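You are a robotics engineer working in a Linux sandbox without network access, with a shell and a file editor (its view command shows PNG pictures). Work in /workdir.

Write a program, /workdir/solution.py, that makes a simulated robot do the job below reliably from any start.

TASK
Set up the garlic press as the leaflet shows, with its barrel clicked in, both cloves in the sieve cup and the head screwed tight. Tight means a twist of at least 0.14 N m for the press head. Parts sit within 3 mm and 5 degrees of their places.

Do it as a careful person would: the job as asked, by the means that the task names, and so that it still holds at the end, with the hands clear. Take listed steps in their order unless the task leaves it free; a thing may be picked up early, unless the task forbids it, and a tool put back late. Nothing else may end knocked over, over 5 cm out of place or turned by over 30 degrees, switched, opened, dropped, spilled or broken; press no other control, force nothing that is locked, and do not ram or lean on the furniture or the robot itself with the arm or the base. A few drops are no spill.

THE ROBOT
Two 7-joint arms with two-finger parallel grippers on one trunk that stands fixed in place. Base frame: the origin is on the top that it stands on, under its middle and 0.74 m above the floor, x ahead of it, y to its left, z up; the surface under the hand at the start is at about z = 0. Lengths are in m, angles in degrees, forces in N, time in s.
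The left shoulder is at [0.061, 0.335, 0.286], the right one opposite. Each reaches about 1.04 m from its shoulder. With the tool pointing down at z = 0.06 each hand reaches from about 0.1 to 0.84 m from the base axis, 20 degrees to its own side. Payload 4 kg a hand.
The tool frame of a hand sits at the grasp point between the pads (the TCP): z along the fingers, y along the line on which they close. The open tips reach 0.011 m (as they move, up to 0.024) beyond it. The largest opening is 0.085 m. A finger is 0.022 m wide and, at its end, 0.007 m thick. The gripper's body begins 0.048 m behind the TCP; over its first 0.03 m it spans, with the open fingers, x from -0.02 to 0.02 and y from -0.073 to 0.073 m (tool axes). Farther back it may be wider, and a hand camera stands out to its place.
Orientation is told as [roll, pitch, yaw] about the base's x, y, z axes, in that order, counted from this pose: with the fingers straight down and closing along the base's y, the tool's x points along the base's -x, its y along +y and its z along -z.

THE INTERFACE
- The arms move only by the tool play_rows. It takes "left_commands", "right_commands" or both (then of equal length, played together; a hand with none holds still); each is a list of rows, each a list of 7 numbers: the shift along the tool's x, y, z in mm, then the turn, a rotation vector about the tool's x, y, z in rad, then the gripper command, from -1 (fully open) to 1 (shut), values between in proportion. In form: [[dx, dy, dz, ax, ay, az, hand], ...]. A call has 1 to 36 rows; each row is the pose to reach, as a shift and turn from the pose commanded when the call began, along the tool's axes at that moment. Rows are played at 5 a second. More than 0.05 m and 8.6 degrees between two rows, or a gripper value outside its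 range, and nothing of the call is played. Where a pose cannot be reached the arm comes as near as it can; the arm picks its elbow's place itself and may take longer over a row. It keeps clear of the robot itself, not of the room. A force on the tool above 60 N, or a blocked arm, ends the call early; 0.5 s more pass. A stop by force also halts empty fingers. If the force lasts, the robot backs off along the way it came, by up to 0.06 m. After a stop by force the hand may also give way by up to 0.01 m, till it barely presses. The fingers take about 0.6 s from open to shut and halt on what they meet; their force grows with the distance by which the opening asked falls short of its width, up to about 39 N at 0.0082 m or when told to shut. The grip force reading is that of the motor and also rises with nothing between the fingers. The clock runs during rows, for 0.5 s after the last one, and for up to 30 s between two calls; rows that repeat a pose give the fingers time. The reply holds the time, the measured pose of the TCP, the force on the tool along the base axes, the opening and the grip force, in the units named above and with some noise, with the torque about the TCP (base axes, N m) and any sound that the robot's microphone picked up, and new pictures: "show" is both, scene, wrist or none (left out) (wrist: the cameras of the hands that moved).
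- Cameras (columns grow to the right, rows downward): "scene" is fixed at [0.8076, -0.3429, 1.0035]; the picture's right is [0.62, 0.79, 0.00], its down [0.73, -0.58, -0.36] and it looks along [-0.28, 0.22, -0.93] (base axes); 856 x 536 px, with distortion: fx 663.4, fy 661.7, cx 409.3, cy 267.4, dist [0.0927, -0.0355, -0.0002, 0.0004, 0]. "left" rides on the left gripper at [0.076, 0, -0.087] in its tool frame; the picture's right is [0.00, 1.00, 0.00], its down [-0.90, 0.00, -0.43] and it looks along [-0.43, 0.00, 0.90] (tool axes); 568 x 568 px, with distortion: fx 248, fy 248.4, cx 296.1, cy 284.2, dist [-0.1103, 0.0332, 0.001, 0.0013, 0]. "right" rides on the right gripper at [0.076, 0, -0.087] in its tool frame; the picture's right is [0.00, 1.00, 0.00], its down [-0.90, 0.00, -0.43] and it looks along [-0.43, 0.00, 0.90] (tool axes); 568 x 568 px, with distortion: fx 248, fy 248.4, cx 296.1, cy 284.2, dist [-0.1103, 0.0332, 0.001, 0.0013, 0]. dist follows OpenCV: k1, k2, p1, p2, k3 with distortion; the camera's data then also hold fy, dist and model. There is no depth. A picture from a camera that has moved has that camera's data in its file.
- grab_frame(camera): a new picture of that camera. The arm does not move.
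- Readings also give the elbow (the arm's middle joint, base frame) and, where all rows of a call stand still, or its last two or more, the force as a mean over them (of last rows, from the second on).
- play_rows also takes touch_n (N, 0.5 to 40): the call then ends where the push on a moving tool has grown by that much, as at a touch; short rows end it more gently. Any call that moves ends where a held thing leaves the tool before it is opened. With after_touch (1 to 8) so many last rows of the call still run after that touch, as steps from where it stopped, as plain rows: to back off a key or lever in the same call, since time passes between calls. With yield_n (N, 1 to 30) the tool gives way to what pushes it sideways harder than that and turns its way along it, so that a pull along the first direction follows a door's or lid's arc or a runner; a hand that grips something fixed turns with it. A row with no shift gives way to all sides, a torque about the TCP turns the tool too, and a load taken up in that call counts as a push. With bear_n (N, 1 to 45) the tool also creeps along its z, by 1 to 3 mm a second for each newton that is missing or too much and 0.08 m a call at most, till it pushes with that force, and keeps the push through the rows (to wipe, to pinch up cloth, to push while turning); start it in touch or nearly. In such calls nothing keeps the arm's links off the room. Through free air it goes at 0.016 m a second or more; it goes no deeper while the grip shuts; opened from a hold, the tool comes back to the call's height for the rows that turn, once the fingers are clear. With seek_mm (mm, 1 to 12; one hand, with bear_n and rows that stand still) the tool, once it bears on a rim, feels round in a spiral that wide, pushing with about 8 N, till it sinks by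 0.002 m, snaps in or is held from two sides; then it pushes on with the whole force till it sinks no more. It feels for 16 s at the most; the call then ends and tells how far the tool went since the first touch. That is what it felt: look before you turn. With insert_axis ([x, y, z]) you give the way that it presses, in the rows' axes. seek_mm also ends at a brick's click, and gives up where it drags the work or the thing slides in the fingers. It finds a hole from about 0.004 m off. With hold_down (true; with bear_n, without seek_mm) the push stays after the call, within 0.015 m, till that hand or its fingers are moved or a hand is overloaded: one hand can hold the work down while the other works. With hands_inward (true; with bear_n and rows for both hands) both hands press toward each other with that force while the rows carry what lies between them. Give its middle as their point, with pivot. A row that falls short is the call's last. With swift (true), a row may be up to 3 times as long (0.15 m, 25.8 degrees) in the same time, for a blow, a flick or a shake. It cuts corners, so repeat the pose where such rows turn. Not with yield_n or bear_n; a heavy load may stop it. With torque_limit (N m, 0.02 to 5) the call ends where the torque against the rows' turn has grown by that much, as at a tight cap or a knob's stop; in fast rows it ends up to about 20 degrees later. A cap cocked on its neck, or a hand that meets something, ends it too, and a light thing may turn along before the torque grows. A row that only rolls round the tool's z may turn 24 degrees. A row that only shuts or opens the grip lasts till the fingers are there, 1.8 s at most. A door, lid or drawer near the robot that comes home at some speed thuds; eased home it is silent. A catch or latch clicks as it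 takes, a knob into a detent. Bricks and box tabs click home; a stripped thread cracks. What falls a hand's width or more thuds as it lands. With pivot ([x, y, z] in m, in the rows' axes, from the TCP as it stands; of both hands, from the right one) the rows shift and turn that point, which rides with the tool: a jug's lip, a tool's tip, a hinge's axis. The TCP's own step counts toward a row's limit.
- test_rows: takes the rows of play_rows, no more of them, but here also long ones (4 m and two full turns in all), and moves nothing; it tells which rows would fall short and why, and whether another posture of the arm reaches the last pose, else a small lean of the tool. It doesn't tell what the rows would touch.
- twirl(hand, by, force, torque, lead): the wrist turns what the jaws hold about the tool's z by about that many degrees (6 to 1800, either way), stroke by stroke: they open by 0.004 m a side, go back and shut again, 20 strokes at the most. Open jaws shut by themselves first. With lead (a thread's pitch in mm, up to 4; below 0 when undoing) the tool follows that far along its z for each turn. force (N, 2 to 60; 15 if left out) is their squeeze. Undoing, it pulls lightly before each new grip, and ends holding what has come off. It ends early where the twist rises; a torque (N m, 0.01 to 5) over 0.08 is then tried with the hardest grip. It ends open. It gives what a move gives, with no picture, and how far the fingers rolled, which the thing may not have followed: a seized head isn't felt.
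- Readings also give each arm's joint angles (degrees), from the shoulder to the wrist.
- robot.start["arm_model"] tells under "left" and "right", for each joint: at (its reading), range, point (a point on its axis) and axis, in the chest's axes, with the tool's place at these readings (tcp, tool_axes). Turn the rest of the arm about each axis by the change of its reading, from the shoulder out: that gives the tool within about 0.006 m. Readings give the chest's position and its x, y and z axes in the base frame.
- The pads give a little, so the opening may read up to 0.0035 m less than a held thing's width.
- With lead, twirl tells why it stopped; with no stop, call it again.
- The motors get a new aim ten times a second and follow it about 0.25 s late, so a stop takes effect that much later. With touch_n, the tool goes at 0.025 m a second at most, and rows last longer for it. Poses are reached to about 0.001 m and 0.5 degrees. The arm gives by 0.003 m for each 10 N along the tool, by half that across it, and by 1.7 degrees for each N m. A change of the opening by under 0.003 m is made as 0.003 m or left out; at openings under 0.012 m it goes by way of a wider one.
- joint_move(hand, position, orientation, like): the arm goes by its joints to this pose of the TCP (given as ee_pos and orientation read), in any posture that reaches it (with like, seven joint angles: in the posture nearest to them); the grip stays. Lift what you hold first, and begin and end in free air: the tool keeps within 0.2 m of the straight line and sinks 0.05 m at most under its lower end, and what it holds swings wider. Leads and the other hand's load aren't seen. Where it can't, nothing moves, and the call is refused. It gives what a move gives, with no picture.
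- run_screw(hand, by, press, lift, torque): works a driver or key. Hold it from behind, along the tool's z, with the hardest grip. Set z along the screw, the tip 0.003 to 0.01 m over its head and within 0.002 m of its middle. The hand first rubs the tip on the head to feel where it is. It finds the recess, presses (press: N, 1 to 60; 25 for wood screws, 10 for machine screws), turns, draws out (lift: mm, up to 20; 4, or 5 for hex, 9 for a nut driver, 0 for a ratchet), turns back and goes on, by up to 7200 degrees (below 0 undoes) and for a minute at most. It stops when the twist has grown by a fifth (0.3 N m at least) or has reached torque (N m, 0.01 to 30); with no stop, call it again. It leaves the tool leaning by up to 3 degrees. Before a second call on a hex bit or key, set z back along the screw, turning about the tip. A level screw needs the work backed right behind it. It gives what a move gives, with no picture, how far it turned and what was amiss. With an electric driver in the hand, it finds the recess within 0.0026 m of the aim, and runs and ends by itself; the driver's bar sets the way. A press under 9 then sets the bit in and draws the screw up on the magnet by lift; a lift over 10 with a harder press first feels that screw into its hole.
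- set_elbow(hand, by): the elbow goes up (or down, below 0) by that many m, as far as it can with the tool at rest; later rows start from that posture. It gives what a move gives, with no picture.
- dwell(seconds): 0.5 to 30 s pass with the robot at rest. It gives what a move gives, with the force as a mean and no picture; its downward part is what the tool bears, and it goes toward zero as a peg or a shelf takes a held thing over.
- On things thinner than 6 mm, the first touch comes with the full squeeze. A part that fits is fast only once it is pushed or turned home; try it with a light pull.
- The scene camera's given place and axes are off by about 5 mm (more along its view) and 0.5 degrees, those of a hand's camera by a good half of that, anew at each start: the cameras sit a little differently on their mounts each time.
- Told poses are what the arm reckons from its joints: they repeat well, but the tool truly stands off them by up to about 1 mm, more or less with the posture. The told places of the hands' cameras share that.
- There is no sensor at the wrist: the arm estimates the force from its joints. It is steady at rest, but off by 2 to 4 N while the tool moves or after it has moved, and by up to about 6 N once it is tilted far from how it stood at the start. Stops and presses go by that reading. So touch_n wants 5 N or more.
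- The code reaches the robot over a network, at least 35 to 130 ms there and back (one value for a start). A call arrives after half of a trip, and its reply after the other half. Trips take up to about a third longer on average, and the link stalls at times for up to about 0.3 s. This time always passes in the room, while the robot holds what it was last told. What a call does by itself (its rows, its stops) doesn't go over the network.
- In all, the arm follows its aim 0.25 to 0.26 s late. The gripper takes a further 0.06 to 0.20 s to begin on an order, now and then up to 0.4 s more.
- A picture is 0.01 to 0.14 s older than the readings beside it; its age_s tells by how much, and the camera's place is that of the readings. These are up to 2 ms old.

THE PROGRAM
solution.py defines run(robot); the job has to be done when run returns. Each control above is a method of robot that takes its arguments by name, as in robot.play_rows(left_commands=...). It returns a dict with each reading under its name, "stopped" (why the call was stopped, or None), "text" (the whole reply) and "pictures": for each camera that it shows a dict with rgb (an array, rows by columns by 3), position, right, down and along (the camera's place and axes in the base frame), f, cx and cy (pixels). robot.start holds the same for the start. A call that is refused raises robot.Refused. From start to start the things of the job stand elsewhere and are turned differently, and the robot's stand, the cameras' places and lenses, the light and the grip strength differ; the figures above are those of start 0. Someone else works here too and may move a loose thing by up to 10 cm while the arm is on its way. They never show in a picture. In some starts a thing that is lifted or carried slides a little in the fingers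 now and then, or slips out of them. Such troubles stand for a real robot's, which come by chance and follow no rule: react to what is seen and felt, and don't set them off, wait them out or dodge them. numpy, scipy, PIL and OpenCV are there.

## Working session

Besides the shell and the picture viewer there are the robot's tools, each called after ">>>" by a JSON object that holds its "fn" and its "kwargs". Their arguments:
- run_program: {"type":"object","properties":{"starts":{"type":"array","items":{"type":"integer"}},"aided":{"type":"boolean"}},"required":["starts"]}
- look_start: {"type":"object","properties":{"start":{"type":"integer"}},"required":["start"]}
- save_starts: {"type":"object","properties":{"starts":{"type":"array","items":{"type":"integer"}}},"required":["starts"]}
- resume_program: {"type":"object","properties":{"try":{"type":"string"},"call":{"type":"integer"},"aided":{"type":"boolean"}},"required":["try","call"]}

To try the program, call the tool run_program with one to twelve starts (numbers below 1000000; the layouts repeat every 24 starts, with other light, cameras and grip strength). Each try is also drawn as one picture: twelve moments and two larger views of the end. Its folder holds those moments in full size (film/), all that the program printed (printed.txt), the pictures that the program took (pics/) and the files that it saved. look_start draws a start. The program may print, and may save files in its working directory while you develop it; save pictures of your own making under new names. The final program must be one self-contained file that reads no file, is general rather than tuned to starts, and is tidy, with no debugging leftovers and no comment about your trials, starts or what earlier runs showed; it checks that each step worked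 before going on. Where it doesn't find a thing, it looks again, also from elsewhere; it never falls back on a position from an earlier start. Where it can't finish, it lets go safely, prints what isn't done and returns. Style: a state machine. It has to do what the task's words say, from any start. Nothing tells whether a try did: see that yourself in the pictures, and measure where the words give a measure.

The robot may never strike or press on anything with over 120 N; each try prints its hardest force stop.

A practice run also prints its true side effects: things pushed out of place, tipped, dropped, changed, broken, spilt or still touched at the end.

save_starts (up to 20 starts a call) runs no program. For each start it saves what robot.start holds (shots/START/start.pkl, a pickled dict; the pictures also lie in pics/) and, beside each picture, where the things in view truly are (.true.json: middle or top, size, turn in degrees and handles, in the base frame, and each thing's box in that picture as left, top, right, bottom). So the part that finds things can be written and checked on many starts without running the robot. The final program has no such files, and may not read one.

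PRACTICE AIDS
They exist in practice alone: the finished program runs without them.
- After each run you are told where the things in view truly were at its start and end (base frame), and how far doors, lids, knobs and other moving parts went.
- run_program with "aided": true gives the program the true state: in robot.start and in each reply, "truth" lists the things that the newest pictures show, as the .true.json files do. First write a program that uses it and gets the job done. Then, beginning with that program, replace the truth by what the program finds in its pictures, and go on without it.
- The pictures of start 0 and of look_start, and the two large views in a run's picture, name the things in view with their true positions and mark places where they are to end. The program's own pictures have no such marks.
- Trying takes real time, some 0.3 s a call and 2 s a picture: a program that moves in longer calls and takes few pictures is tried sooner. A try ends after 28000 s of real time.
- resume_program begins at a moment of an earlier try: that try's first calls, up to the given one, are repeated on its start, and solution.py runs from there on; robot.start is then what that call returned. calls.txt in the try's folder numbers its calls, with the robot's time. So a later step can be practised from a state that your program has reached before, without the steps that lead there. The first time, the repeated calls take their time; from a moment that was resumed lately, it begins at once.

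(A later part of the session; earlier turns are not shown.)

>>> {"fn": "run_program", "kwargs": {"starts": [155,156,157]}}

```text
start 155: the program ran to its end; ended at 618 s after 302 calls; force stops 0; side effects: none; picture: runs/076_start155/film.png
truly, at the start (base frame, m): press stand middle [0.55, -0.236, 0.044], turned -81.0 degrees; steel catch cup middle [0.342, -0.003, 0.016], turned 19.0 degrees; press yoke middle [0.898, -0.05, 0.005], turned 75.0 degrees; steel sieve cup middle [0.784, -0.253, 0.022], turned -116.0 degrees; plump garlic clove middle [0.307, -0.18, 0.011], turned 21.0 degrees; plump garlic clove middle [0.34, -0.163, 0.011], turned 36.0 degrees; brass barrel middle [0.602, -0.005, 0.029], turned -89.0 degrees; press head middle [0.706, -0.105, 0.027], turned 168.0 degrees; leaflet middle [0.537, 0.209, 0.133], turned 16.0 degrees; white saucer middle [0.325, -0.171, 0.008], turned 28.0 degrees
truly, at the end (base frame, m): press stand middle [0.55, -0.236, 0.044], turned -81.0 degrees; steel catch cup middle [0.55, -0.236, 0.031], turned 73.0 degrees; press yoke middle [0.55, -0.236, 0.075], turned 98.0 degrees; steel sieve cup middle [0.55, -0.236, 0.083], turned -109.0 degrees; brass barrel middle [0.55, -0.236, 0.087], turned -143.0 degrees; press head middle [0.55, -0.236, 0.14], turned 101.0 degrees
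The garlic press is set up.

start 156: the program ran to its end; ended at 508 s after 259 calls; force stops 0; side effects: none; picture: runs/076_start156/film.png
truly, at the start (base frame, m): press stand middle [0.295, 0.099, 0.044], turned 94.0 degrees; steel catch cup middle [0.235, -0.056, 0.016], turned -139.0 degrees; press yoke middle [0.363, -0.117, 0.005], turned -73.0 degrees; steel sieve cup middle [0.062, -0.091, 0.022], turned -148.0 degrees; plump garlic clove middle [0.273, 0.303, 0.011], turned -72.0 degrees; plump garlic clove middle [0.289, 0.269, 0.011], turned -56.0 degrees; brass barrel middle [0.227, -0.31, 0.029], turned -50.0 degrees; press head middle [0.012, -0.199, 0.027], turned -173.0 degrees; leaflet middle [0.573, 0.028, 0.133], turned -78.0 degrees; white saucer middle [0.281, 0.285, 0.008], turned -64.0 degrees
truly, at the end (base frame, m): press stand middle [0.295, 0.099, 0.044], turned 94.0 degrees; steel catch cup middle [0.296, 0.099, 0.031], turned -162.0 degrees; press yoke middle [0.295, 0.099, 0.075], turned -86.0 degrees; brass barrel middle [0.295, 0.099, 0.087], turned -28.0 degrees; press head middle [0.295, 0.099, 0.14], turned 95.0 degrees
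The garlic press is set up.

start 157: the program ran to its end; ended at 361 s after 209 calls; force stops 0; side effects: none; picture: runs/076_start157/film.png
truly, at the start (base frame, m): press stand middle [0.531, -0.232, 0.044], turned 9.0 degrees; steel catch cup middle [0.473, -0.106, 0.016], turned -79.0 degrees; press yoke middle [0.749, -0.098, 0.005], turned 33.0 degrees; steel sieve cup middle [0.705, -0.233, 0.022], turned 144.0 degrees; plump garlic clove middle [0.258, -0.142, 0.011], turned 27.0 degrees; plump garlic clove middle [0.289, -0.121, 0.011], turned 43.0 degrees; brass barrel middle [0.731, -0.318, 0.029], turned 161.0 degrees; press head middle [0.915, -0.098, 0.027], turned 65.0 degrees; leaflet middle [0.6, 0.194, 0.133], turned -10.0 degrees; white saucer middle [0.275, -0.131, 0.008], turned 35.0 degrees
truly, at the end (base frame, m): press stand middle [0.531, -0.232, 0.044], turned 9.0 degrees; steel catch cup middle [0.531, -0.232, 0.031], turned -116.0 degrees; press yoke middle [0.531, -0.232, 0.075], turned 9.0 degrees; steel sieve cup middle [0.531, -0.232, 0.083], turned 152.0 degrees; plump garlic clove middle [0.534, -0.223, 0.077], turned 2.0 degrees; plump garlic clove middle [0.527, -0.239, 0.075], turned -44.0 degrees; brass barrel middle [0.531, -0.232, 0.087], turned -169.0 degrees; press head middle [0.539, -0.058, 0.035], turned -10.0 degrees
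Not done: the head is not in place; the head is not tight. Last trouble: the right arm stopped short: out of reach
```

```bash
cd /workdir && md5sum solution.py && head -n 12 runs/074_start148/calls.txt | cut -c1-160; ls runs/074_start148 runs/074_start148/film
```

```text
760cd737bcff5cfbe6ab9c35f7f6e889  solution.py
1 1.2 s play_rows
2 2.7 s play_rows
3 2.8 s grab_frame
4 8.0 s joint_move
5 12.6 s joint_move
6 12.8 s grab_frame
7 32.0 s joint_move
8 32.2 s grab_frame
9 41.5 s joint_move
10 41.6 s grab_frame
11 48.2 s joint_move
12 48.3 s grab_frame
runs/074_start148:
calls.txt
film
film.png
pics
printed.txt
solution.py

runs/074_start148/film:
00_0s.png
01_32s.png
02_71s.png
03_98s.png
04_157s.png
05_214s.png
06_253s.png
07_320s.png
08_407s.png
09_505s.png
10_624s.png
11_768s.png
```

```bash
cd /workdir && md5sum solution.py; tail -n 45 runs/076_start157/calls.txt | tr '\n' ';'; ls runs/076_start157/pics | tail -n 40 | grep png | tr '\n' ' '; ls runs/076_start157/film
```

```text
760cd737bcff5cfbe6ab9c35f7f6e889  solution.py
165 305.2 s joint_move;166 306.8 s play_rows;167 307.8 s play_rows;168 307.9 s grab_frame;169 310.5 s play_rows;170 310.6 s grab_frame;171 312.1 s play_rows;172 314.2 s play_rows;173 315.8 s play_rows;174 317.1 s play_rows;175 320.1 s joint_move;176 321.4 s joint_move;177 322.9 s joint_move;178 323.0 s grab_frame;179 326.6 s play_rows;180 328.2 s play_rows;181 329.6 s play_rows;182 331.0 s play_rows;183 332.6 s play_rows;184 333.4 s play_rows;185 334.5 s play_rows;186 335.2 s play_rows;187 336.0 s play_rows;188 336.9 s play_rows;189 337.7 s play_rows;190 338.5 s play_rows;191 339.4 s play_rows;192 340.2 s play_rows;193 341.0 s play_rows;194 341.8 s play_rows;195 342.6 s play_rows;196 343.4 s play_rows;197 344.2 s play_rows;198 345.1 s play_rows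;199 345.9 s play_rows;200 347.0 s play_rows;201 347.9 s play_rows;202 348.9 s play_rows;203 350.0 s play_rows;204 350.8 s play_rows;205 351.9 s play_rows;206 352.8 s play_rows;207 353.6 s play_rows;208 355.2 s play_rows;209 360.6 s joint_move;120_right.png 128_right.png 130_right.png 138_right.png 140_right.png 145_right.png 147_right.png 156_right.png 158_right.png 165_right.png 167_right.png 172_right.png 174_right.png 183_right.png 185_right.png 191_right.png 194_right.png 198_right.png 200_right.png 209_right.png 00_0s.png
01_12s.png
02_60s.png
03_77s.png
04_95s.png
05_118s.png
06_149s.png
07_179s.png
08_211s.png
09_251s.png
10_312s.png
11_361s.png
```

View /workdir/runs/076_start157/film.png

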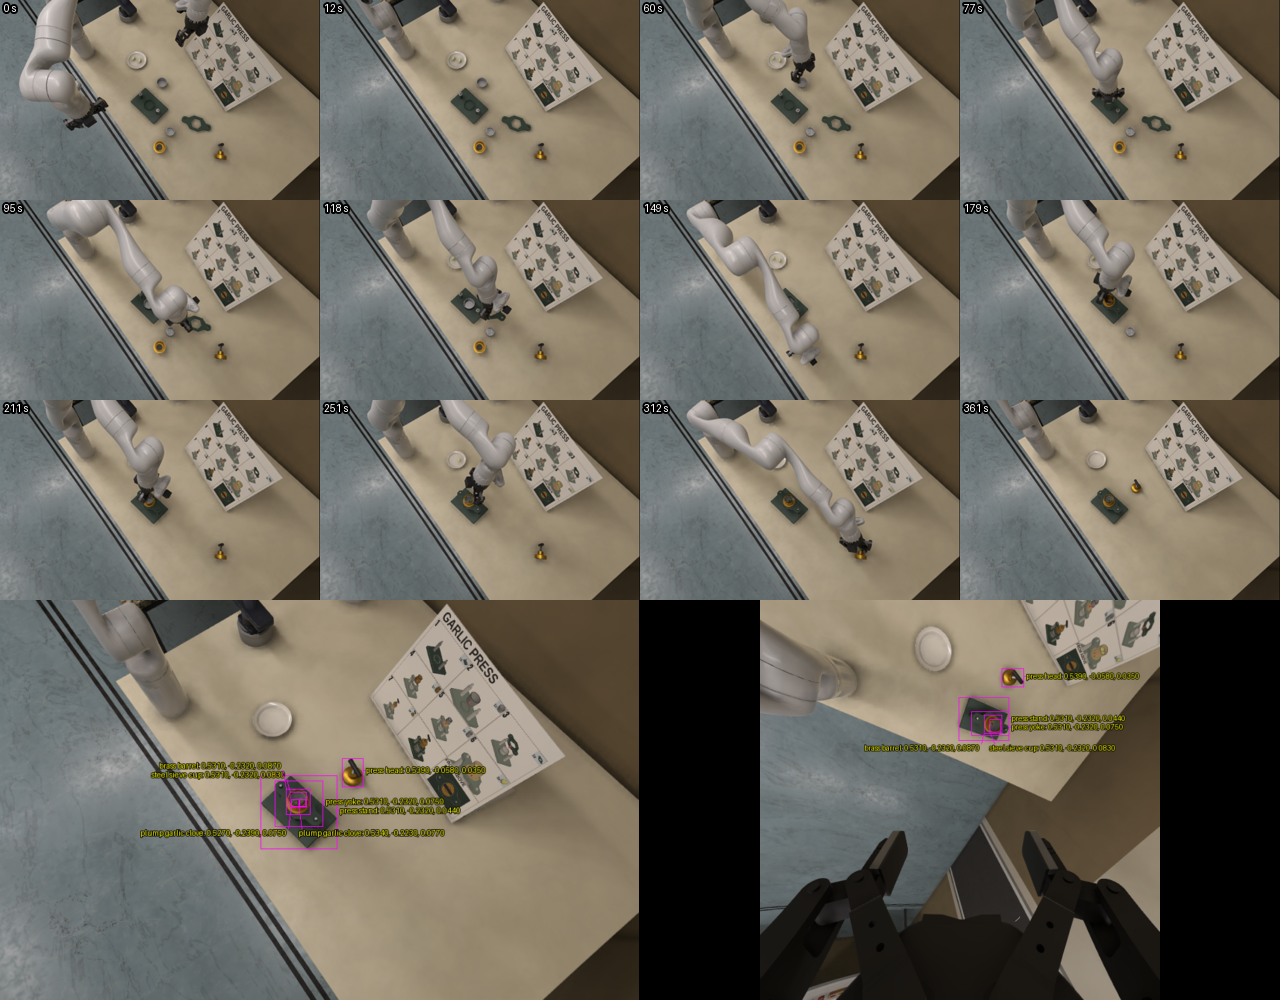

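```bash
cd /workdir && cat src/c_arm.py
```

```text
# ----------------------------------------------------------------------------
# The arms
# ----------------------------------------------------------------------------

class Trouble(Exception):
    """A step went wrong in a way that another attempt may put right."""

    def __init__(self, what, weight=1):
        super().__init__(what)
        self.weight = weight


class Dropped(Trouble):
    """The held thing has left the fingers."""


class Refusal(Trouble):
    """The robot has refused a move."""


def euler_zyz(R):
    return np.degrees(np.stack([np.arctan2(R[..., 1, 2], R[..., 0, 2]), np.arccos(np.clip(R[..., 2, 2], -1, 1)),
                                np.arctan2(R[..., 2, 1], -R[..., 2, 0])], -1))


class Chain:
    """Kinematics of one arm; joint angles are in degrees and come in stacks."""

    UPPER, FORE, HAND = 0.4208, 0.3143, 0.3095
    SWIVELS = np.radians([0, -15, 15, -30, 30, -50, 50, -70, 70])

    def __init__(self, start, side):
        model = start["arm_model"][side]
        chest = pose(np.transpose(start["chest axes"]), start["chest position"])
        self.zero = np.array(model["at"])
        self.low, self.high = np.transpose(model["range"])
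        self.points = apply(chest, np.array(model["point"]))
        self.axes = unit(np.array(model["axis"]) @ chest[:3, :3].T)
        self.tool = chest @ pose(Rotation.from_matrix(np.transpose(model["tool_axes"])).as_matrix(), model["tcp"])
        self.shoulder = np.r_[self.points[0, :2], self.points[1, 2]]
        self.sense = np.sign(self.axes[0, 2])
        self.cross = np.cross(np.eye(3), self.axes[:, None])

    def wound(self, q):
        """How far the last joint of a posture stands turned clockwise, seen along the fingers."""
        return q[6] * np.sign(self.axes[6] @ self.tool[:3, 2])

    def forward(self, q):
        """Tool poses, and a point on each joint's axis with that axis."""
        a = np.radians(q - self.zero)[..., None, None]
        steps = np.tile(np.eye(4), q.shape + (1, 1))
        steps[..., :3, :3] += np.sin(a) * self.cross + (1 - np.cos(a)) * (self.cross @ self.cross)
        steps[..., :3, 3] = self.points - (steps[..., :3, :3] @ self.points[..., None])[..., 0]
        for j in range(1, 7):
            steps[:, j] = steps[:, j - 1] @ steps[:, j]
        turned = steps[..., :3, :3]
        return (steps[:, 6] @ self.tool, (turned @ self.points[..., None])[..., 0] + steps[..., :3, 3],
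                (turned @ self.axes[..., None])[..., 0])

    def solve(self, targets, q, rounds=12):
        """The postures nearest to q that reach the targets, and which of them do."""
        for _ in range(rounds):
            T, points, axes = self.forward(q)
            miss = np.c_[targets[:, :3, 3] - T[:, :3, 3],
                         Rotation.from_matrix(targets[:, :3, :3] @ T[:, :3, :3].swapaxes(1, 2)).as_rotvec()]
            reached = np.linalg.norm(miss * [1, 1, 1, 0.1, 0.1, 0.1], axis=1) < 0.0003
            if reached.all():
                break
            J = np.concatenate([np.cross(axes, T[:, None, :3, 3] - points), axes], 2)
            step = np.degrees(J @ np.linalg.solve(J.swapaxes(1, 2) @ J + 1e-4 * np.eye(6), miss[..., None]))[..., 0]
            step /= np.maximum(1, np.abs(step).max(1, keepdims=True) / 15)
            q = np.clip(q + step, self.low + 3, self.high - 3)
        return q, reached

    def follow(self, q, *targets):
        """Postures along straight ways from posture q through the targets, or None."""
        way, T = [q[None]], self.forward(q[None])[0][0]
        for target in targets:
            distance, angle = gap(T, target)
            for T in between(T, target, 1 + int(distance / 0.012 + angle / 12)):
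                q, reached = self.solve(T[None], way[-1])
                if not reached[0] or np.abs(q - way[-1]).max() > 20:
                    return None
                way.append(q)
        return np.vstack(way)

    def postures(self, targets):
        """Rough postures for the targets: the number of the target of each, and the angles."""
        wrist = targets[:, :3, 3] - self.HAND * targets[:, :3, 2] - self.shoulder
        span = np.linalg.norm(wrist, axis=1)
        which = np.flatnonzero((span > 0.245) & (span < 0.733))
        wrist, span = wrist[which, None], span[which, None, None]
        out = wrist / span
        above = unit(UP - out * out[..., 2:])
        aside = np.cos(self.SWIVELS)[:, None] * above + np.sin(self.SWIVELS)[:, None] * np.cross(above, out)
        along = (self.UPPER ** 2 - self.FORE ** 2 + span ** 2) / (2 * span)
        elbow = along * out + np.sqrt(self.UPPER ** 2 - along ** 2) * aside
        upper, fore = elbow / self.UPPER, (wrist - elbow) / self.FORE
        hinge = unit(np.cross(upper, fore))
        bend = np.degrees(np.arccos(np.sum(upper * fore, -1, keepdims=True)))
        first = euler_zyz(np.stack([np.cross(hinge, upper), hinge, upper], -1))
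        in_forearm = np.stack([np.cross(hinge, fore), hinge, fore], -2) @ targets[which, None, :3, :3]
        last = euler_zyz(in_forearm * [-1, -1, 1])
        s = self.sense
        q = np.array([np.concatenate([a, bend, b], -1) for a in (first, first * [1, -1, 1] + [180, 0, 180])
                      for b in (last, last * [1, -1, 1] + [180, 0, 180])])
        q = wrap(q * [s, 1, -s, 1, -s, 1, -s]).reshape(-1, 7)
        which = np.tile(np.repeat(which, len(self.SWIVELS)), 4)
        allowed = np.all((q > self.low + 3) & (q < self.high - 3), 1)
        return which[allowed], q[allowed]

    def strain(self, q):
        """How awkward postures are: twisted, near a joint's end or near a singularity."""
        room = np.minimum(q - self.low, self.high - q)
        return (np.sum((q * [1 / 150, 0, 1 / 70, 0, 1 / 110, 0, 1 / 300]) ** 2, 1)
                + np.sum(np.maximum(0, 1 - room / [25, 15, 25, 18, 25, 15, 30]) ** 2, 1) * 3
                + np.maximum(0, 1 - np.abs(q[:, 5]) / 20) ** 2)

    def balls(self, T, joints):
        """Centres of the balls that cover the arm and its hand; their radii are BALLS."""
        shoulder = np.broadcast_to(self.shoulder, joints[:, 0].shape)
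        corners = [shoulder * [1, 1, 0.2], shoulder, joints[:, 3], joints[:, 5], T[:, :3, 3] - 0.175 * T[:, :3, 2]]
        links = [a + (b - a) * (i + 1) / count for a, b, count in zip(corners, corners[1:], (4, 8, 6, 3))
                 for i in range(count)]
        return np.concatenate([np.stack(links, 1), apply(T, HAND_BALLS[:, :3])], 1)


HAND_BALLS = np.array([(0, 0, -0.125, 0.05), (0, 0.03, -0.065, 0.05), (0, -0.03, -0.065, 0.05), (0, 0.03, -0.01, 0.035),
                       (0, -0.03, -0.01, 0.035), (0.055, 0.02, -0.15, 0.036), (0.055, -0.02, -0.15, 0.036),
                       (0.08, 0, -0.097, 0.03)])
BALLS = np.r_[[0.055] * 3, 0.065, [0.052] * 7, 0.06, [0.048] * 5, 0.052, [0.043] * 3, HAND_BALLS[:, 3]]
LINKS = len(BALLS) - len(HAND_BALLS)
WIDE = 0.085


class Arm:
    """One arm with its gripper and camera, and what it last reported."""

    def __init__(self, robot, side, ear):
        self.robot, self.side, self.ear = robot, side, ear
        self.chain = Chain(robot.start, side)
        self.read(robot.start)
        self.asked = WIDE
        self.mount = inv(self.T) @ camera_pose(robot.start["pictures"][side])
        self.calibrated = False
        self.load, self.hold = None, None
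        self.goal = self.T      # where it last set out for

    def read(self, reply):
        side = self.side + "_"
        turned = Rotation.from_euler("xyz", reply[side + "orientation"], degrees=True).as_matrix()
        self.T = pose(turned @ TOOL_DOWN[:3, :3], reply[side + "ee_pos"])
        self.q = np.array(reply[side + "joint angles"], float)
        self.opening, self.squeeze = reply[side + "gripper_width"], reply[side + "gripper_force"]

    def call(self, control, **arguments):
        """Use a control that moves the arm. Returns whether a touch or a twist ended it."""
        try:
            reply = getattr(self.robot, control)(**arguments)
        except self.robot.Refused as refusal:
            raise Refusal(f"a move of the {self.side} arm was refused: {refusal}") from None
        self.read(reply)
        self.ear(reply["text"])
        stop = reply["stopped"] or ""
        if self.load:
            self.load.T = self.T @ self.hold
            if "left the tool" in stop:
                raise Dropped(f"the {self.load.name} slipped out of the fingers")
        expected = "asked" in stop or "left the tool" in stop or "seek_mm" in arguments
        if "out of reach" in reply["text"] or stop and not expected:
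            raise Trouble(f"the {self.side} arm stopped short: {stop or 'out of reach'}", 3 if stop else 1)
        return bool(stop)

    def play(self, way, **feel):
        """Go through poses, one a row. Returns whether a touch or a twist ended the move."""
        for first in range(0, len(way), 36):
            begin = way[first - 1] if first else self.T
            rows = [[*map(float, untwist(inv(begin) @ T) * [1000, 1000, 1000, 1, 1, 1]), 1 - 2 * self.asked / WIDE]
                    for T in way[first:first + 36]]
            if self.call("play_rows", **{self.side + "_commands": rows}, **feel):
                return True
        return False

    def stay(self, rows, **feel):
        self.play([self.T] * rows, **feel)

    def move(self, target, pace=0.02, **feel):
        """Go straight to a pose by at most `pace` a row."""
        distance, angle = gap(self.T, target)
        return self.play([*between(self.T, target, max(1, math.ceil(max(distance / pace, angle / 6)))), target], **feel)

    def jaws(self, opening):
        self.asked = float(np.clip(opening, 0.0, WIDE))
        self.stay(3)

    def swing(self, q):
        """Go by the joints to a posture."""
        target = self.chain.forward(q[None])[0][0]
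        angles = Rotation.from_matrix((target @ TOOL_DOWN)[:3, :3]).as_euler("xyz", degrees=True)
        self.call("joint_move", hand=self.side, position=target[:3, 3].tolist(), orientation=angles.tolist(),
                  like=q.tolist())
        if gap(self.T, target)[0] > 0.01:
            raise Trouble(f"the {self.side} arm did not arrive")
```

```bash
cd /workdir && sed -n 1,330p src/h_job.py
```

```text
# ----------------------------------------------------------------------------
# The job
# ----------------------------------------------------------------------------

State = Enum("State", "SURVEY NEXT SCAN SEARCH INSPECT PLAN APPROACH GRASP DRAG CARRY SET_DOWN "
                      "FIT FASTEN RELEASE CHECK RECOVER FINISH DONE")

ORDER = ("catch cup", "yoke", "barrel", "sieve cup", "first clove", "second clove", "head")


class Job:
    """Takes the parts to the stand in the leaflet's order. Each state's method returns the next state."""

    PATIENCE = 24       # plans and troubles with one part before it is given up
    THREAD = 720        # degrees from where the head's thread takes to where it is home
    PLAY = 2            # degrees that the barrel gives in its hexagon as the head is tightened

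    def __init__(self, robot):
        self.robot = robot
        self.arms = [Arm(robot, side, self.listen) for side in ("left", "right")]
        self.room = Room(self.arms)
        self.eyes, self.planner = Eyes(robot, self.room), Planner(self.room)
        self.things, self.stand = self.room.things, self.room.things["stand"]
        self.arm = None         # the arm that is out; the other is parked
        self.part = self.pick = self.place = None
        self.aside = False      # whether the part is only to be got out of the way
        self.clicked = self.tight = False
        self.turned = 0.0       # how far the head has been screwed on
        self.garlic = 0.0       # how much of it was last seen in the sieve cup
        self.effort, self.last_trouble = Counter(), None

    def run(self, state=State.SURVEY):
        while state is not State.DONE:
            try:
                state = getattr(self, state.name.lower())()
            except Trouble as trouble:
                state = self.after_trouble(state, trouble)
            except (ArithmeticError, ValueError, cv2.error) as error:
                state = self.after_trouble(state, Trouble(f"a picture or a plan couldn't be worked out ({error})", 4))
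        self.report()

    def after_trouble(self, state, trouble):
        part, self.last_trouble = self.part, trouble
        self.effort[part] += trouble.weight
        if self.arm:
            self.planner.failed.append(self.arm.goal)
        if isinstance(trouble, Dropped):
            self.arm.load, part.upset = None, True
            part.seated = np.linalg.norm((part.T - self.stand.T)[:2, 3]) < 0.05
            if not part.seated:
                self.room.put(part, part.shape.resting(pose(part.T[:3, :3]), part.middle()), 0.01)
                self.lose(part)
        if state is State.FINISH:
            return State.DONE
        return State.RECOVER if self.effort[part] < 1.5 * self.PATIENCE else State.FINISH

    def lose(self, part):
        """Note that a part has gone astray. A falling yoke may have knocked the catch cup out of its ring."""
        part.seated, part.lost, part.upset = False, True, True
        if part.kind == "yoke" and np.linalg.norm((part.T - self.stand.T)[:2, 3]) < 0.16:
            self.things["catch cup"].upset = True

    def is_done(self, part):
        """Whether a part needs no more handling. Once the head is on, the barrel is pressed through it."""
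        fast = {"barrel": self.clicked or self.things["head"].seated, "head": self.clicked and self.tight}
        return part.seated and not part.upset and fast.get(part.kind, True)

    def listen(self, text):
        for line in text.splitlines():
            if "heard" in line and ("snap" in line or "pop" in line):
                self.clicked = line.rfind("snap") > line.rfind("pop")

    def report(self):
        left = [f"the {name} is not in place" for name in ORDER if not self.things[name].seated]
        left += ["the barrel is not clicked in"] * (not self.clicked) + ["the head is not tight"] * (not self.tight)
        if left:
            print(f"Not done: {'; '.join(left)}. Last trouble: {self.last_trouble}")
        else:
            print("The garlic press is set up.")

    # -- getting about and looking ---------------------------------------------

    def use(self, arm):
        """Bring an arm out (None: neither), with the other one parked."""
        if self.arm and self.arm is not arm:
            self.room.park(self.arm)
        self.arm = arm

    def switching(self):
        """What it costs to go on with each arm."""
        return {arm: 1.0 * (arm is not self.arm) + 1.5 * (not arm.calibrated) for arm in self.arms}

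    def look_at(self, point, distance, arms=None, **how):
        """Bring a hand's camera over a point and take a view."""
        choices = [(*self.planner.outlook(arm, point, distance, **how), arm) for arm in arms or self.arms]
        _, q, arm = min(choices, key=lambda choice: choice[0] + self.switching()[choice[2]])
        if q is None:
            raise Trouble("no camera can be brought there")
        self.use(arm)
        self.room.travel(arm, q)
        return self.eyes.look(arm)

    def circle(self, arm, thing, height, distances, **how):
        """Views of the point at a height over a thing's origin, each from another side."""
        poses = []
        for distance in distances:
            yield self.look_at(thing.T[:3, 3] + height * UP, distance, [arm], unlike=poses, **how)
            poses.append(arm.T)

    def viewer(self, point, distance, **how):
        """The arm that can best look at a point, with its camera calibrated."""
        extra = self.switching()
        arm = min(self.arms, key=lambda arm: self.planner.outlook(arm, point, distance, **how)[0] + extra[arm])
        if not arm.calibrated:
            self.calibrate(arm)
        return arm

    def calibrate(self, arm):
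        """Look at the stand from four sides, to learn how the arm's camera sits."""
        views = self.circle(arm, self.stand, 0.0, (0.3, 0.2, 0.26, 0.2))
        first = next(views)
        if self.stand not in self.eyes.update(first):
            self.stand.lost = True
            raise Trouble("the stand isn't where it was seen")
        self.eyes.calibrate(arm, [first, *views])

    def make_room(self):
        """For a part that can't be taken: measure the leaflet from close by, so that the hands need not
        keep so far from it; failing that, have a neighbour put aside."""
        leaflet, part = self.things["leaflet"], self.part
        part.crowds = None
        if leaflet.doubt > 0.01:
            point = leaflet.middle() + 0.1 * unit(part.middle() - leaflet.middle())
            if self.eyes.measure_leaflet(self.look_at(point, 0.33, [arm for arm in self.arms if arm.calibrated])):
                return
        neighbour = None if self.aside else self.planner.hindrance(part, self.switching())
        if neighbour:
            neighbour.crowds = part

    def outlooks(self, thing):
        """Views in which to look for a thing: of where it last was, of the scene, then of each part of the table."""
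        last = next((t.middle() for t in (thing, self.stand) if t.T is not None), np.array([0.3, 0, 0]))
        places = [np.array([x, y, 0]) for x in (0.1, 0.35, 0.6, 0.85) for y in (-0.35, -0.1, 0.15, 0.35)]
        places.sort(key=lambda place: np.linalg.norm(place - last))
        for place in [last] * (thing.T is not None) + [None] + places:
            if place is None:
                self.use(None)
                yield self.eyes.look()
            elif any(self.planner.outlook(arm, place, 0.33)[1] is not None for arm in self.arms):
                yield self.look_at(place, 0.33)

    # -- states ----------------------------------------------------------------

    def survey(self):
        """Raise and park both arms, and see where things are."""
        for arm in self.arms:
            arm.move(raised(arm.T, max(0.0, 0.36 - arm.T[2, 3])), pace=0.03)
        self.eyes.search(self.eyes.look(), [self.things["leaflet"]])
        for arm in self.arms:
            self.room.park(arm)
        self.eyes.search(self.eyes.look(), [thing for thing in self.things.values() if thing.lost])
        return State.NEXT

    def next(self):
        """Choose the part to go on with: one whose seat is in doubt, else one that is or may be in the way,
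        else the next in the leaflet's order."""
        left = [self.things[name] for name in ORDER if not self.is_done(self.things[name])]
        if not left:
            return State.FINISH
        due = [part for part in left if part.kind == left[0].kind]
        doubted = [part for part in left if part.seated and part.upset]
        strays = [part for part in left if part not in due
                  and (part.crowds in due or part.upset and part.lost or self.room.blocks_stand(part))]
        self.part = min(doubted or strays or due, key=lambda part: (part.lost, self.effort[part]))
        self.aside = self.part in strays
        if self.effort[self.part] > self.PATIENCE:
            return State.FINISH
        if self.things["leaflet"].lost or self.stand.lost:
            return State.SEARCH
        if self.part.seated:
            return State.CHECK if doubted else State.PLAN
        if self.room.may_perch(self.part):
            return State.SCAN
        return State.SEARCH if self.part.lost else State.INSPECT

    def scan(self):
        """Look at the stand from three sides, for a part that may have fallen on it."""
        height = SEATS[self.part.kind].entry
        arm = self.viewer(self.stand.T[:3, 3] + height * UP, 0.23, slant=25)
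        self.eyes.find_perched(list(self.circle(arm, self.stand, height, [0.23] * 3, slant=25)), self.part)
        return State.SEARCH if self.part.lost else State.INSPECT

    def search(self):
        thing = next(thing for thing in (self.things["leaflet"], self.stand, self.part) if thing.lost)
        for view in self.outlooks(thing):
            self.eyes.update(view)
            if thing.lost and thing is self.part and not thing.upset:
                thing.upset = True
                self.eyes.search(view, [thing])
                thing.upset = not thing.lost
            if not thing.lost:
                return State.NEXT
        thing.ghosts = []
        raise Trouble(f"the {thing.name} wasn't found", 9)

    def inspect(self):
        """Have a closer look at how the part rests, and at what stands round it."""
        part, point = self.part, self.part.middle()
        end_on = part.kind == "sieve cup" and 45 < lean(part.T) < 135
        how = dict(slant=42, axis=part.T[:3, 2]) if end_on else dict(slant=15)
        view = self.look_at(point, 0.22, [self.viewer(point, 0.22, **how)], **how)
        if part not in self.eyes.update(view, part):
            raise Trouble(f"the {part.name} isn't where it was seen")
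        part.rest = lean(part.T)
        if part.upset and not self.aside and part.kind != "head" and gap(part.T, self.seat(self.home()))[0] < 0.004:
            part.seated = True
            return State.CHECK
        if np.linalg.norm(part.middle() - point) > 0.04:
            raise Trouble(f"the {part.name} has moved")
        return State.PLAN

    def plan(self):
        self.effort[self.part] += 1
        self.pick, self.place = self.planner.plan(self.part, self.switching(), self.aside)
        if self.pick is None:
            self.make_room()
            raise Trouble(f"there is no way to take the {self.part.name}", 2)
        if not self.pick.arm.calibrated:
            self.calibrate(self.pick.arm)
            return State.NEXT
        self.use(self.pick.arm)
        return State.APPROACH

    def approach(self):
        """Close in on the part, looking again till it is seen to stay where it is."""
        arm, part, pick = self.arm, self.part, self.pick
        planned = part.T
        self.room.travel(arm, pick.hover)
        arm.jaws(pick.grip.opening)
        for back in (Planner.APPROACH, 0.04, 0.04, 0.04):
            before = part.T
            arm.move(backed(part.T @ inv(pick.hold), back))
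            if (self.stand if part.seated else part) not in self.eyes.update(self.eyes.look(arm)):
                raise Trouble(f"the {part.name} isn't seen before the hand")
            distance, angle = gap(planned, part.T)
            way = between(arm.T, part.T @ inv(pick.hold), 5)
            clearance = self.room.tool_gaps(way, tool_points(pick.grip.opening), (part,)).min()
            if distance > 0.012 or angle > 12 or clearance < -0.001:
                raise Trouble(f"the {part.name} or a neighbour has moved")
            if back < Planner.APPROACH and gap(before, part.T)[0] < 0.0015:
                return State.GRASP
        raise Trouble(f"the {part.name} doesn't stay put")

    def grasp(self):
        arm, part, grip = self.arm, self.part, self.pick.grip
        target = part.T @ inv(self.pick.hold)
        arm.move(backed(target, 0.028))
        if arm.move(target, touch_n=9) and gap(arm.T, target)[0] > 0.002:
            raise Trouble(f"the fingers met something before they reached the {part.name}")
        if part.kind == "clove":
            self.pinch()
        else:
            arm.jaws(0.0)
        if self.place and self.place.hover is None:
            return State.DRAG
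        if part.kind != "clove" and abs(arm.opening - grip.width + 0.0005) > 0.003:
            raise Trouble(f"the fingers didn't close on the {part.name} as they should")
        part.upset = False
        off = untwist(inv(arm.T) @ target)
        arm.load, arm.hold = part, twist(off * [1, 0, 1, 0, 1, 0]) @ self.pick.hold
        if part.seated:
            return State.FASTEN
        arm.move(raised(arm.T, Planner.LIFT), pace=0.012)
        return State.CARRY

    def pinch(self):
        """Take a clove with the least squeeze that holds it. One that has fallen may lie on a broader side."""
        arm = self.arm
        for opening in np.arange(self.pick.grip.width - 0.0007 + 0.002 * self.part.upset, 0.0105, -0.001):
            arm.jaws(opening + 0.0035)
            arm.jaws(opening)
            if arm.squeeze > 1.0:
                return
        raise Trouble("there is no clove between the fingers")

    def drag(self):
        """Draw the part over the table, hooked or held anyhow."""
        arm, part, end = self.arm, self.part, self.place.target @ inv(self.pick.hold)
        if self.pick.grip.width:
            part.upset, end = True, raised(end, 0.002)
        arm.move(end, pace=0.01, touch_n=15)
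        part.T = arm.T @ self.pick.hold
        return State.RELEASE

    def carry(self):
        self.room.travel(self.arm, self.place.hover)
        return State.FIT if self.place.seats else State.SET_DOWN

    def set_down(self):
        """Put the part on the table, to take it again with a better grip."""
        arm, part = self.arm, self.part
        view = self.eyes.look(arm)
        part.upset = not self.eyes.in_hand(view, arm)
        self.eyes.update(view)
        planned = self.place.target
        target = part.shape.resting(pose(planned[:3, :3]), apply(planned, part.shape.middle[None])[0])
        if not arm.move(raised(target, 0.012) @ inv(arm.hold), touch_n=10):
            arm.move(raised(target, -0.002) @ inv(arm.hold), pace=0.004, touch_n=6)
        return State.RELEASE

    def fit(self):
        {"barrel": self.fit_barrel, "clove": self.line_up}.get(self.part.kind, self.fit_plain)()
        self.part.seated = True
        return State.FASTEN

    def fasten(self):
        """Press or screw the part home. A barrel that sticks high up is let go instead, so that it can sink.
        One that has popped out under the head is pressed in again through it, once it is off its thread."""
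        if self.part.kind == "barrel" and self.height() < self.home() + 0.004:
            self.press_home()
        if self.part.kind == "head":
            if not self.clicked:
                self.unscrew()
                self.press_home()
                self.regrip(0)
            self.screw()
        return State.RELEASE
```

```bash
cd /workdir && cat dev/build.py dev/devtail.py dev/lg.sh dev/sum.sh dev/ed.py
```

```text
# build.py [final] | [resume RUN CALL [STATE] [experiment.py]]
import glob,sys,pickle
a=sys.argv[1:]
s=''.join(open(f).read() for f in sorted(glob.glob('/workdir/src/*.py')))
if a[:1]!=['final']:
    s+=open('/workdir/dev/devtail.py').read()
if a[:1]==['stress2']:
    s+=open('/workdir/dev/stress2.py').read()
if a[:1]==['stress']:
    s+=open('/workdir/dev/stress.py').read()
if a[:1]==['resume']:
    r=a[1].split('_'); d=glob.glob(f'/workdir/runs/{int(r[0]):03d}_start{r[1] if len(r)>1 else "*"}')[0]; n=int(a[2])
    want=[x for x in a[3:] if not x.endswith('.py')]
    start=pickle.load(open(d+'/calls.pkl','rb'))[0][2]
    try: snap=[x for x in pickle.load(open(d+'/snaps.pkl','rb')) if x[0]==n and (not want or x[1]==want[0])][0]
    except FileNotFoundError:
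        L=pickle.load(open(d+'/looks.pkl','rb'))[n]
        for x in L['arms']: x['asked']=x['opening']
        snap=(n,'next',pickle.dumps(dict(job={},planner={},arms=L['arms'],things=L['things'])))
    s+=f"\n_RESUME = _pickle.loads({pickle.dumps(dict(start=start,n=n,state=snap[1],blob=snap[2]))!r})\n"
    for x in a[3:]:
        if x.endswith('.py'): s+=open(x).read()
    print('resume',d.split('/')[-1],n,snap[1])
open('/workdir/solution.py','w').write(s); compile(s,'s','exec'); print(len(s.splitlines()),'lines')


# ======== development only ========
import pickle as _pickle, time as _time, traceback as _tb
_LOG = open("log.txt", "w")
_CALLS = []
_S = dict(n=0, t=0.0, job=None, truth={})
np.set_printoptions(precision=4, suppress=True, linewidth=200)
def _log(*a):
    print(f"[{_S['n']:3d} {_S['t']:6.1f}]", *a, file=_LOG, flush=True)
def _p(T):
    return f"({1000*T[0,3]:.1f},{1000*T[1,3]:.1f},{1000*T[2,3]:.1f}) lean{lean(T):.1f} yaw{heading(T[:3,0] if lean(T) < 45 else T[:3,2]):.1f}"
_NAMES={'press stand':'stand','steel catch cup':'catch cup','press yoke':'yoke','steel sieve cup':'sieve cup','brass barrel':'barrel','press head':'head','leaflet':'leaflet','white saucer':'saucer','plump garlic clove':'clove'}
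def _err(thing, T=None):
    T = thing.T if T is None else T
    c = apply(T, thing.shape.middle[None])[0]
    ts = [t for t in _S['truth'] if _NAMES.get(t['name']) == thing.kind]
    if not ts: return ''
    t = min(ts, key=lambda t: np.linalg.norm(c - t['centre']))
    return f"  ERR{np.round(1000*(c-t['centre']),1)} true tilt{t['tilt']} yaw{t['yaw']}"
class _Robot:
    def __init__(s, robot):
        s.r, s.start, s.Refused = robot, _RESUME['start'] if _RESUME else robot.start, robot.Refused
        _CALLS.append(('start', {}, s.strip(s.start)))
    def strip(s, r):
        r = dict(r); r['pictures'] = {k: {a: b for a, b in v.items() if a != 'rgb'} for k, v in r.get('pictures', {}).items()}
        return r
    def __getattr__(s, name):
        def f(**kw):
            try: r = getattr(s.r, name)(**kw)
            except s.Refused as e:
                _CALLS.append((name, kw, str(e))); _log('   REFUSED', name, e); raise
            _S['n'] += 1; _S['t'] = r.get('t', _S['t']); _CALLS.append((name, kw, s.strip(r)))
            if name == 'grab_frame':
                _S['truth'] = r.get('truth', []); _log('   pic', kw['camera'])
            else:
                side = kw.get('hand') or ('left' if 'left_commands' in kw else 'right')
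                more = {k: v for k, v in kw.items() if k not in ('left_commands', 'right_commands', 'hand', 'position', 'orientation', 'like')}
                heard = [l for l in r['text'].splitlines() if 'heard' in l or 'out of reach' in l or name == 'twirl' and not l.startswith(('left', 'right', 'chest', 't:'))]
                _log('   ', name[:5], side[0], len(kw.get(side + '_commands', [])), more or '', np.round(np.array(r[side + '_ee_pos']) * 1000, 1).tolist(), r[side + '_orientation'], 'F', r[side + '_force'], 'Mz', r[side + '_moment'][2],
                     'w', r[side + '_gripper_width'], r[side + '_gripper_force'], 'q7', r[side + '_joint angles'][6], (r['stopped'] or '')[:60], *heard)
            return r
        return f
def _wrap(cls, name, after=None, before=None):
    old = getattr(cls, name)
    def f(self, *a, **k):
        b = before(self, *a, **k) if before else None
        r = old(self, *a, **k)
        try:
            if after: after(self, r, b, *a, **k)
        except Exception as e: _log('LOGERR', name, repr(e))
        return r
    setattr(cls, name, f)
_SNAPS = []
_RESUME = None
def _freeze(job, state):
    def plain(x):
        if isinstance(x, Arm): return ('@arm', x.side)
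        if isinstance(x, Thing): return ('@thing', x.name)
        if isinstance(x, tuple) and hasattr(x, '_fields'): return ('@nt', type(x).__name__, [plain(v) for v in x])
        if isinstance(x, Counter): return ('@counter', [(plain(k), v) for k, v in x.items()])
        if isinstance(x, Exception): return str(x)
        if isinstance(x, list): return [plain(v) for v in x]
        return x
    def fields(o, skip): return {k: plain(v) for k, v in o.__dict__.items() if k not in skip}
    return (_S['n'], state, _pickle.dumps(dict(
        job=fields(job, ('robot', 'arms', 'room', 'eyes', 'planner', 'things', 'stand')), planner=fields(job.planner, ('room',)),
        arms=[fields(a, ('robot', 'ear', 'chain')) for a in job.arms], things={k: fields(t, ('shape',)) for k, t in job.things.items()})))
def _thaw(job, blob):
    d = _pickle.loads(blob)
    def live(x):
        if isinstance(x, tuple) and x and isinstance(x[0], str):
            if x[0] == '@arm': return next(a for a in job.arms if a.side == x[1])
            if x[0] == '@thing': return job.things[x[1]]
            if x[0] == '@nt': return globals()[x[1]](*[live(v) for v in x[2]])
            if x[0] == '@counter': return Counter({live(k): v for k, v in x[1]})
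        return [live(v) for v in x] if isinstance(x, list) else x
    for o, f in [(job, d['job']), (job.planner, d['planner']), *zip(job.arms, d['arms']), *((job.things[k], f) for k, f in d['things'].items())]:
        o.__dict__.update({k: live(v) for k, v in f.items()})
def _state(name):
    old = getattr(Job, name)
    def f(self):
        _log('STATE', name.upper(), self.part.name if self.part else ''); _SNAPS.append(_freeze(self, name))
        try: return old(self)
        except Trouble as t:
            _log('TROUBLE', name, repr(t)); print(f"{_S['n']}:{name}: {t}"); raise
    setattr(Job, name, f)
for _s in State:
    if _s is not State.DONE: _state(_s.name.lower())
_old_fit = fit
def fit(views, parts, T, *a, **k):
    r = _old_fit(views, parts, T, *a, **k); _S['fit'] = r[0]; _S.setdefault('fits', []).append(r[0])
    if len(views) > 1: _S['multi'] = r[0]
    return r
def _f(f): return f"m{f.match:.2f} s{f.seen:.2f} M{f.merit:.1f}"
def _clear(*a, **k): _S['fits'] = []
_wrap(Eyes, 'follow', lambda s, r, b, v, t: _S['fits'] and (r is False or t is _S['job'].part or t.kind == 'stand') and _log('      follow', t.name, r, _f(_S['fit']), _p(_S['fit'].T), f'd{1000*t.doubt:.1f}', _err(t, _S['fit'].T)), _clear)
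_wrap(Eyes, 'search', lambda s, r, b, v, w, *a: [_log('      search', t.name, 'LOST' if t.lost else ''.join(_f(f) for f in _S['fits'] if f.T is t.T) + ' ' + _p(t.T) + _err(t)) for t in w], _clear)
_wrap(Eyes, 'in_hand', lambda s, r, b, v, arm, **k: _S['fits'] and _log('      in_hand', r, _f(max(_S['fits'][:-1], key=lambda f: f.merit)), _f(_S['fits'][-1]), 'vs nominal', np.round(untwist(arm.hold @ inv(_S['job'].pick.hold)) * [1000, 1000, 1000, 57.3, 57.3, 57.3], 1), _p(arm.load.T), _err(arm.load)), _clear)
_wrap(Eyes, 'calibrate', lambda s, r, b, arm, v: _log('      calibrated', np.round(untwist(inv(b) @ arm.mount) * [1000, 1000, 1000, 57.3, 57.3, 57.3], 2), _f(_S['multi'])), lambda s, arm, v: (_clear(), arm.mount)[1])
_wrap(Eyes, 'garlic', lambda s, r, b, v: _log('      garlic', round(float(r), 3)))
_wrap(Eyes, 'is_in_place', lambda s, r, b, v, t: _log('      measure', t.name, [_f(f) + ' ' + _p(inv(t.T) @ f.T) for f in _S['fits']], _err(t)), _clear)
_wrap(Planner, 'plan', lambda s, r, b, part, e, *a: r[1] and _log('      plan', r[0].arm.side, f"w{1000*r[0].grip.width:.0f} a{180-lean(r[0].grip.at):.0f} tilt{180-lean(part.T@inv(r[0].hold)):.0f} c{r[0].cost:.1f}+{r[1].cost:.1f}", 'SEAT' if r[1].seats else 'STAGE', _p(r[1].target)))
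_LOOKS = {}
def _snap(eyes, view, b, arm=None):
    _LOOKS[_S['n']] = dict(order=len(_LOOKS), side=arm.side if arm else 'scene', T=view.T.copy(), error=view.error, truth=_S['truth'],
        arms=[dict(T=a.T, q=a.q, opening=a.opening, mount=a.mount, calibrated=a.calibrated, load=a.load and a.load.name, hold=a.hold) for a in eyes.room.arms],
        things={k: dict(T=t.T, doubt=t.doubt, lost=t.lost, seated=t.seated) for k, t in eyes.room.things.items()})
_wrap(Eyes, 'look', _snap)
def run(robot):
    t0 = _time.process_time(); w0 = _time.time()
    try:
        job = _S['job'] = Job(_Robot(robot))
        if _RESUME:
            _S['n'] = _RESUME['n']; _thaw(job, _RESUME['blob']); _CALLS.extend([None] * _S['n'])
            if 'experiment' in globals(): experiment(job)
            else: job.run(State[_RESUME['state'].upper()])
        else: job.run()
    except Exception:
        _log(_tb.format_exc()); print(_tb.format_exc()[-500:])
    finally:
        _pickle.dump(_CALLS, open('calls.pkl', 'wb')); _pickle.dump(_LOOKS, open('looks.pkl', 'wb')); _pickle.dump(_SNAPS, open('snaps.pkl', 'wb'))
        print(f"calls {_S['n']} robot {_S['t']:.0f}s cpu {_time.process_time()-t0:.0f}s wall {_time.time()-w0:.0f}s")
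#!/bin/bash
# lg.sh run from to [regex to drop]
f=$(ls -d /workdir/runs/$(printf %03d ${1%%_*})_start$( [[ $1 == *_* ]] && echo ${1##*_} || echo '*' ) | head -1)/log.txt
awk -v a=$2 -v b=$3 '{n=substr($0,2,index($0,"]")-2); split(n,x," "); if (x[1]+0>=a && x[1]+0<=b) print}' $f | grep -vE "${4:-XXXX}" | sed -E 's/^\[ *([0-9]+) +[0-9.]+\] +/\1 /; s/, /,/g; s/ true tilt/ tt/' | cut -c1-210
#!/bin/bash
# sum.sh RUN : garlic shares, sounds, last stroke
cd /workdir; for d in runs/$(printf %03d $1)_start*; do echo ${d##*start} $(grep -E "garlic [0-9]" $d/log.txt | awk '{print $NF}' | uniq | tr '\n' ' ') $(grep -oE "heard: [a-z ]+" $d/log.txt | sed 's/heard: //' | tr '\n' ' ') $(dev/py dev/tight.py $1 3 | grep ${d##*/} | cut -d' ' -f2- | tr -s ' '); done
def sub(f,a,b,c=1):
    f='/workdir/'+(f if '/' in f else [x for x in __import__('glob').glob('src/*.py') if x.split('/')[1].startswith(f)][0])
    s=open(f).read(); assert s.count(a)>=1,(f,a); assert c==0 or s.count(a)==c,(f,a,s.count(a)); open(f,'w').write(s.replace(a,b))
```

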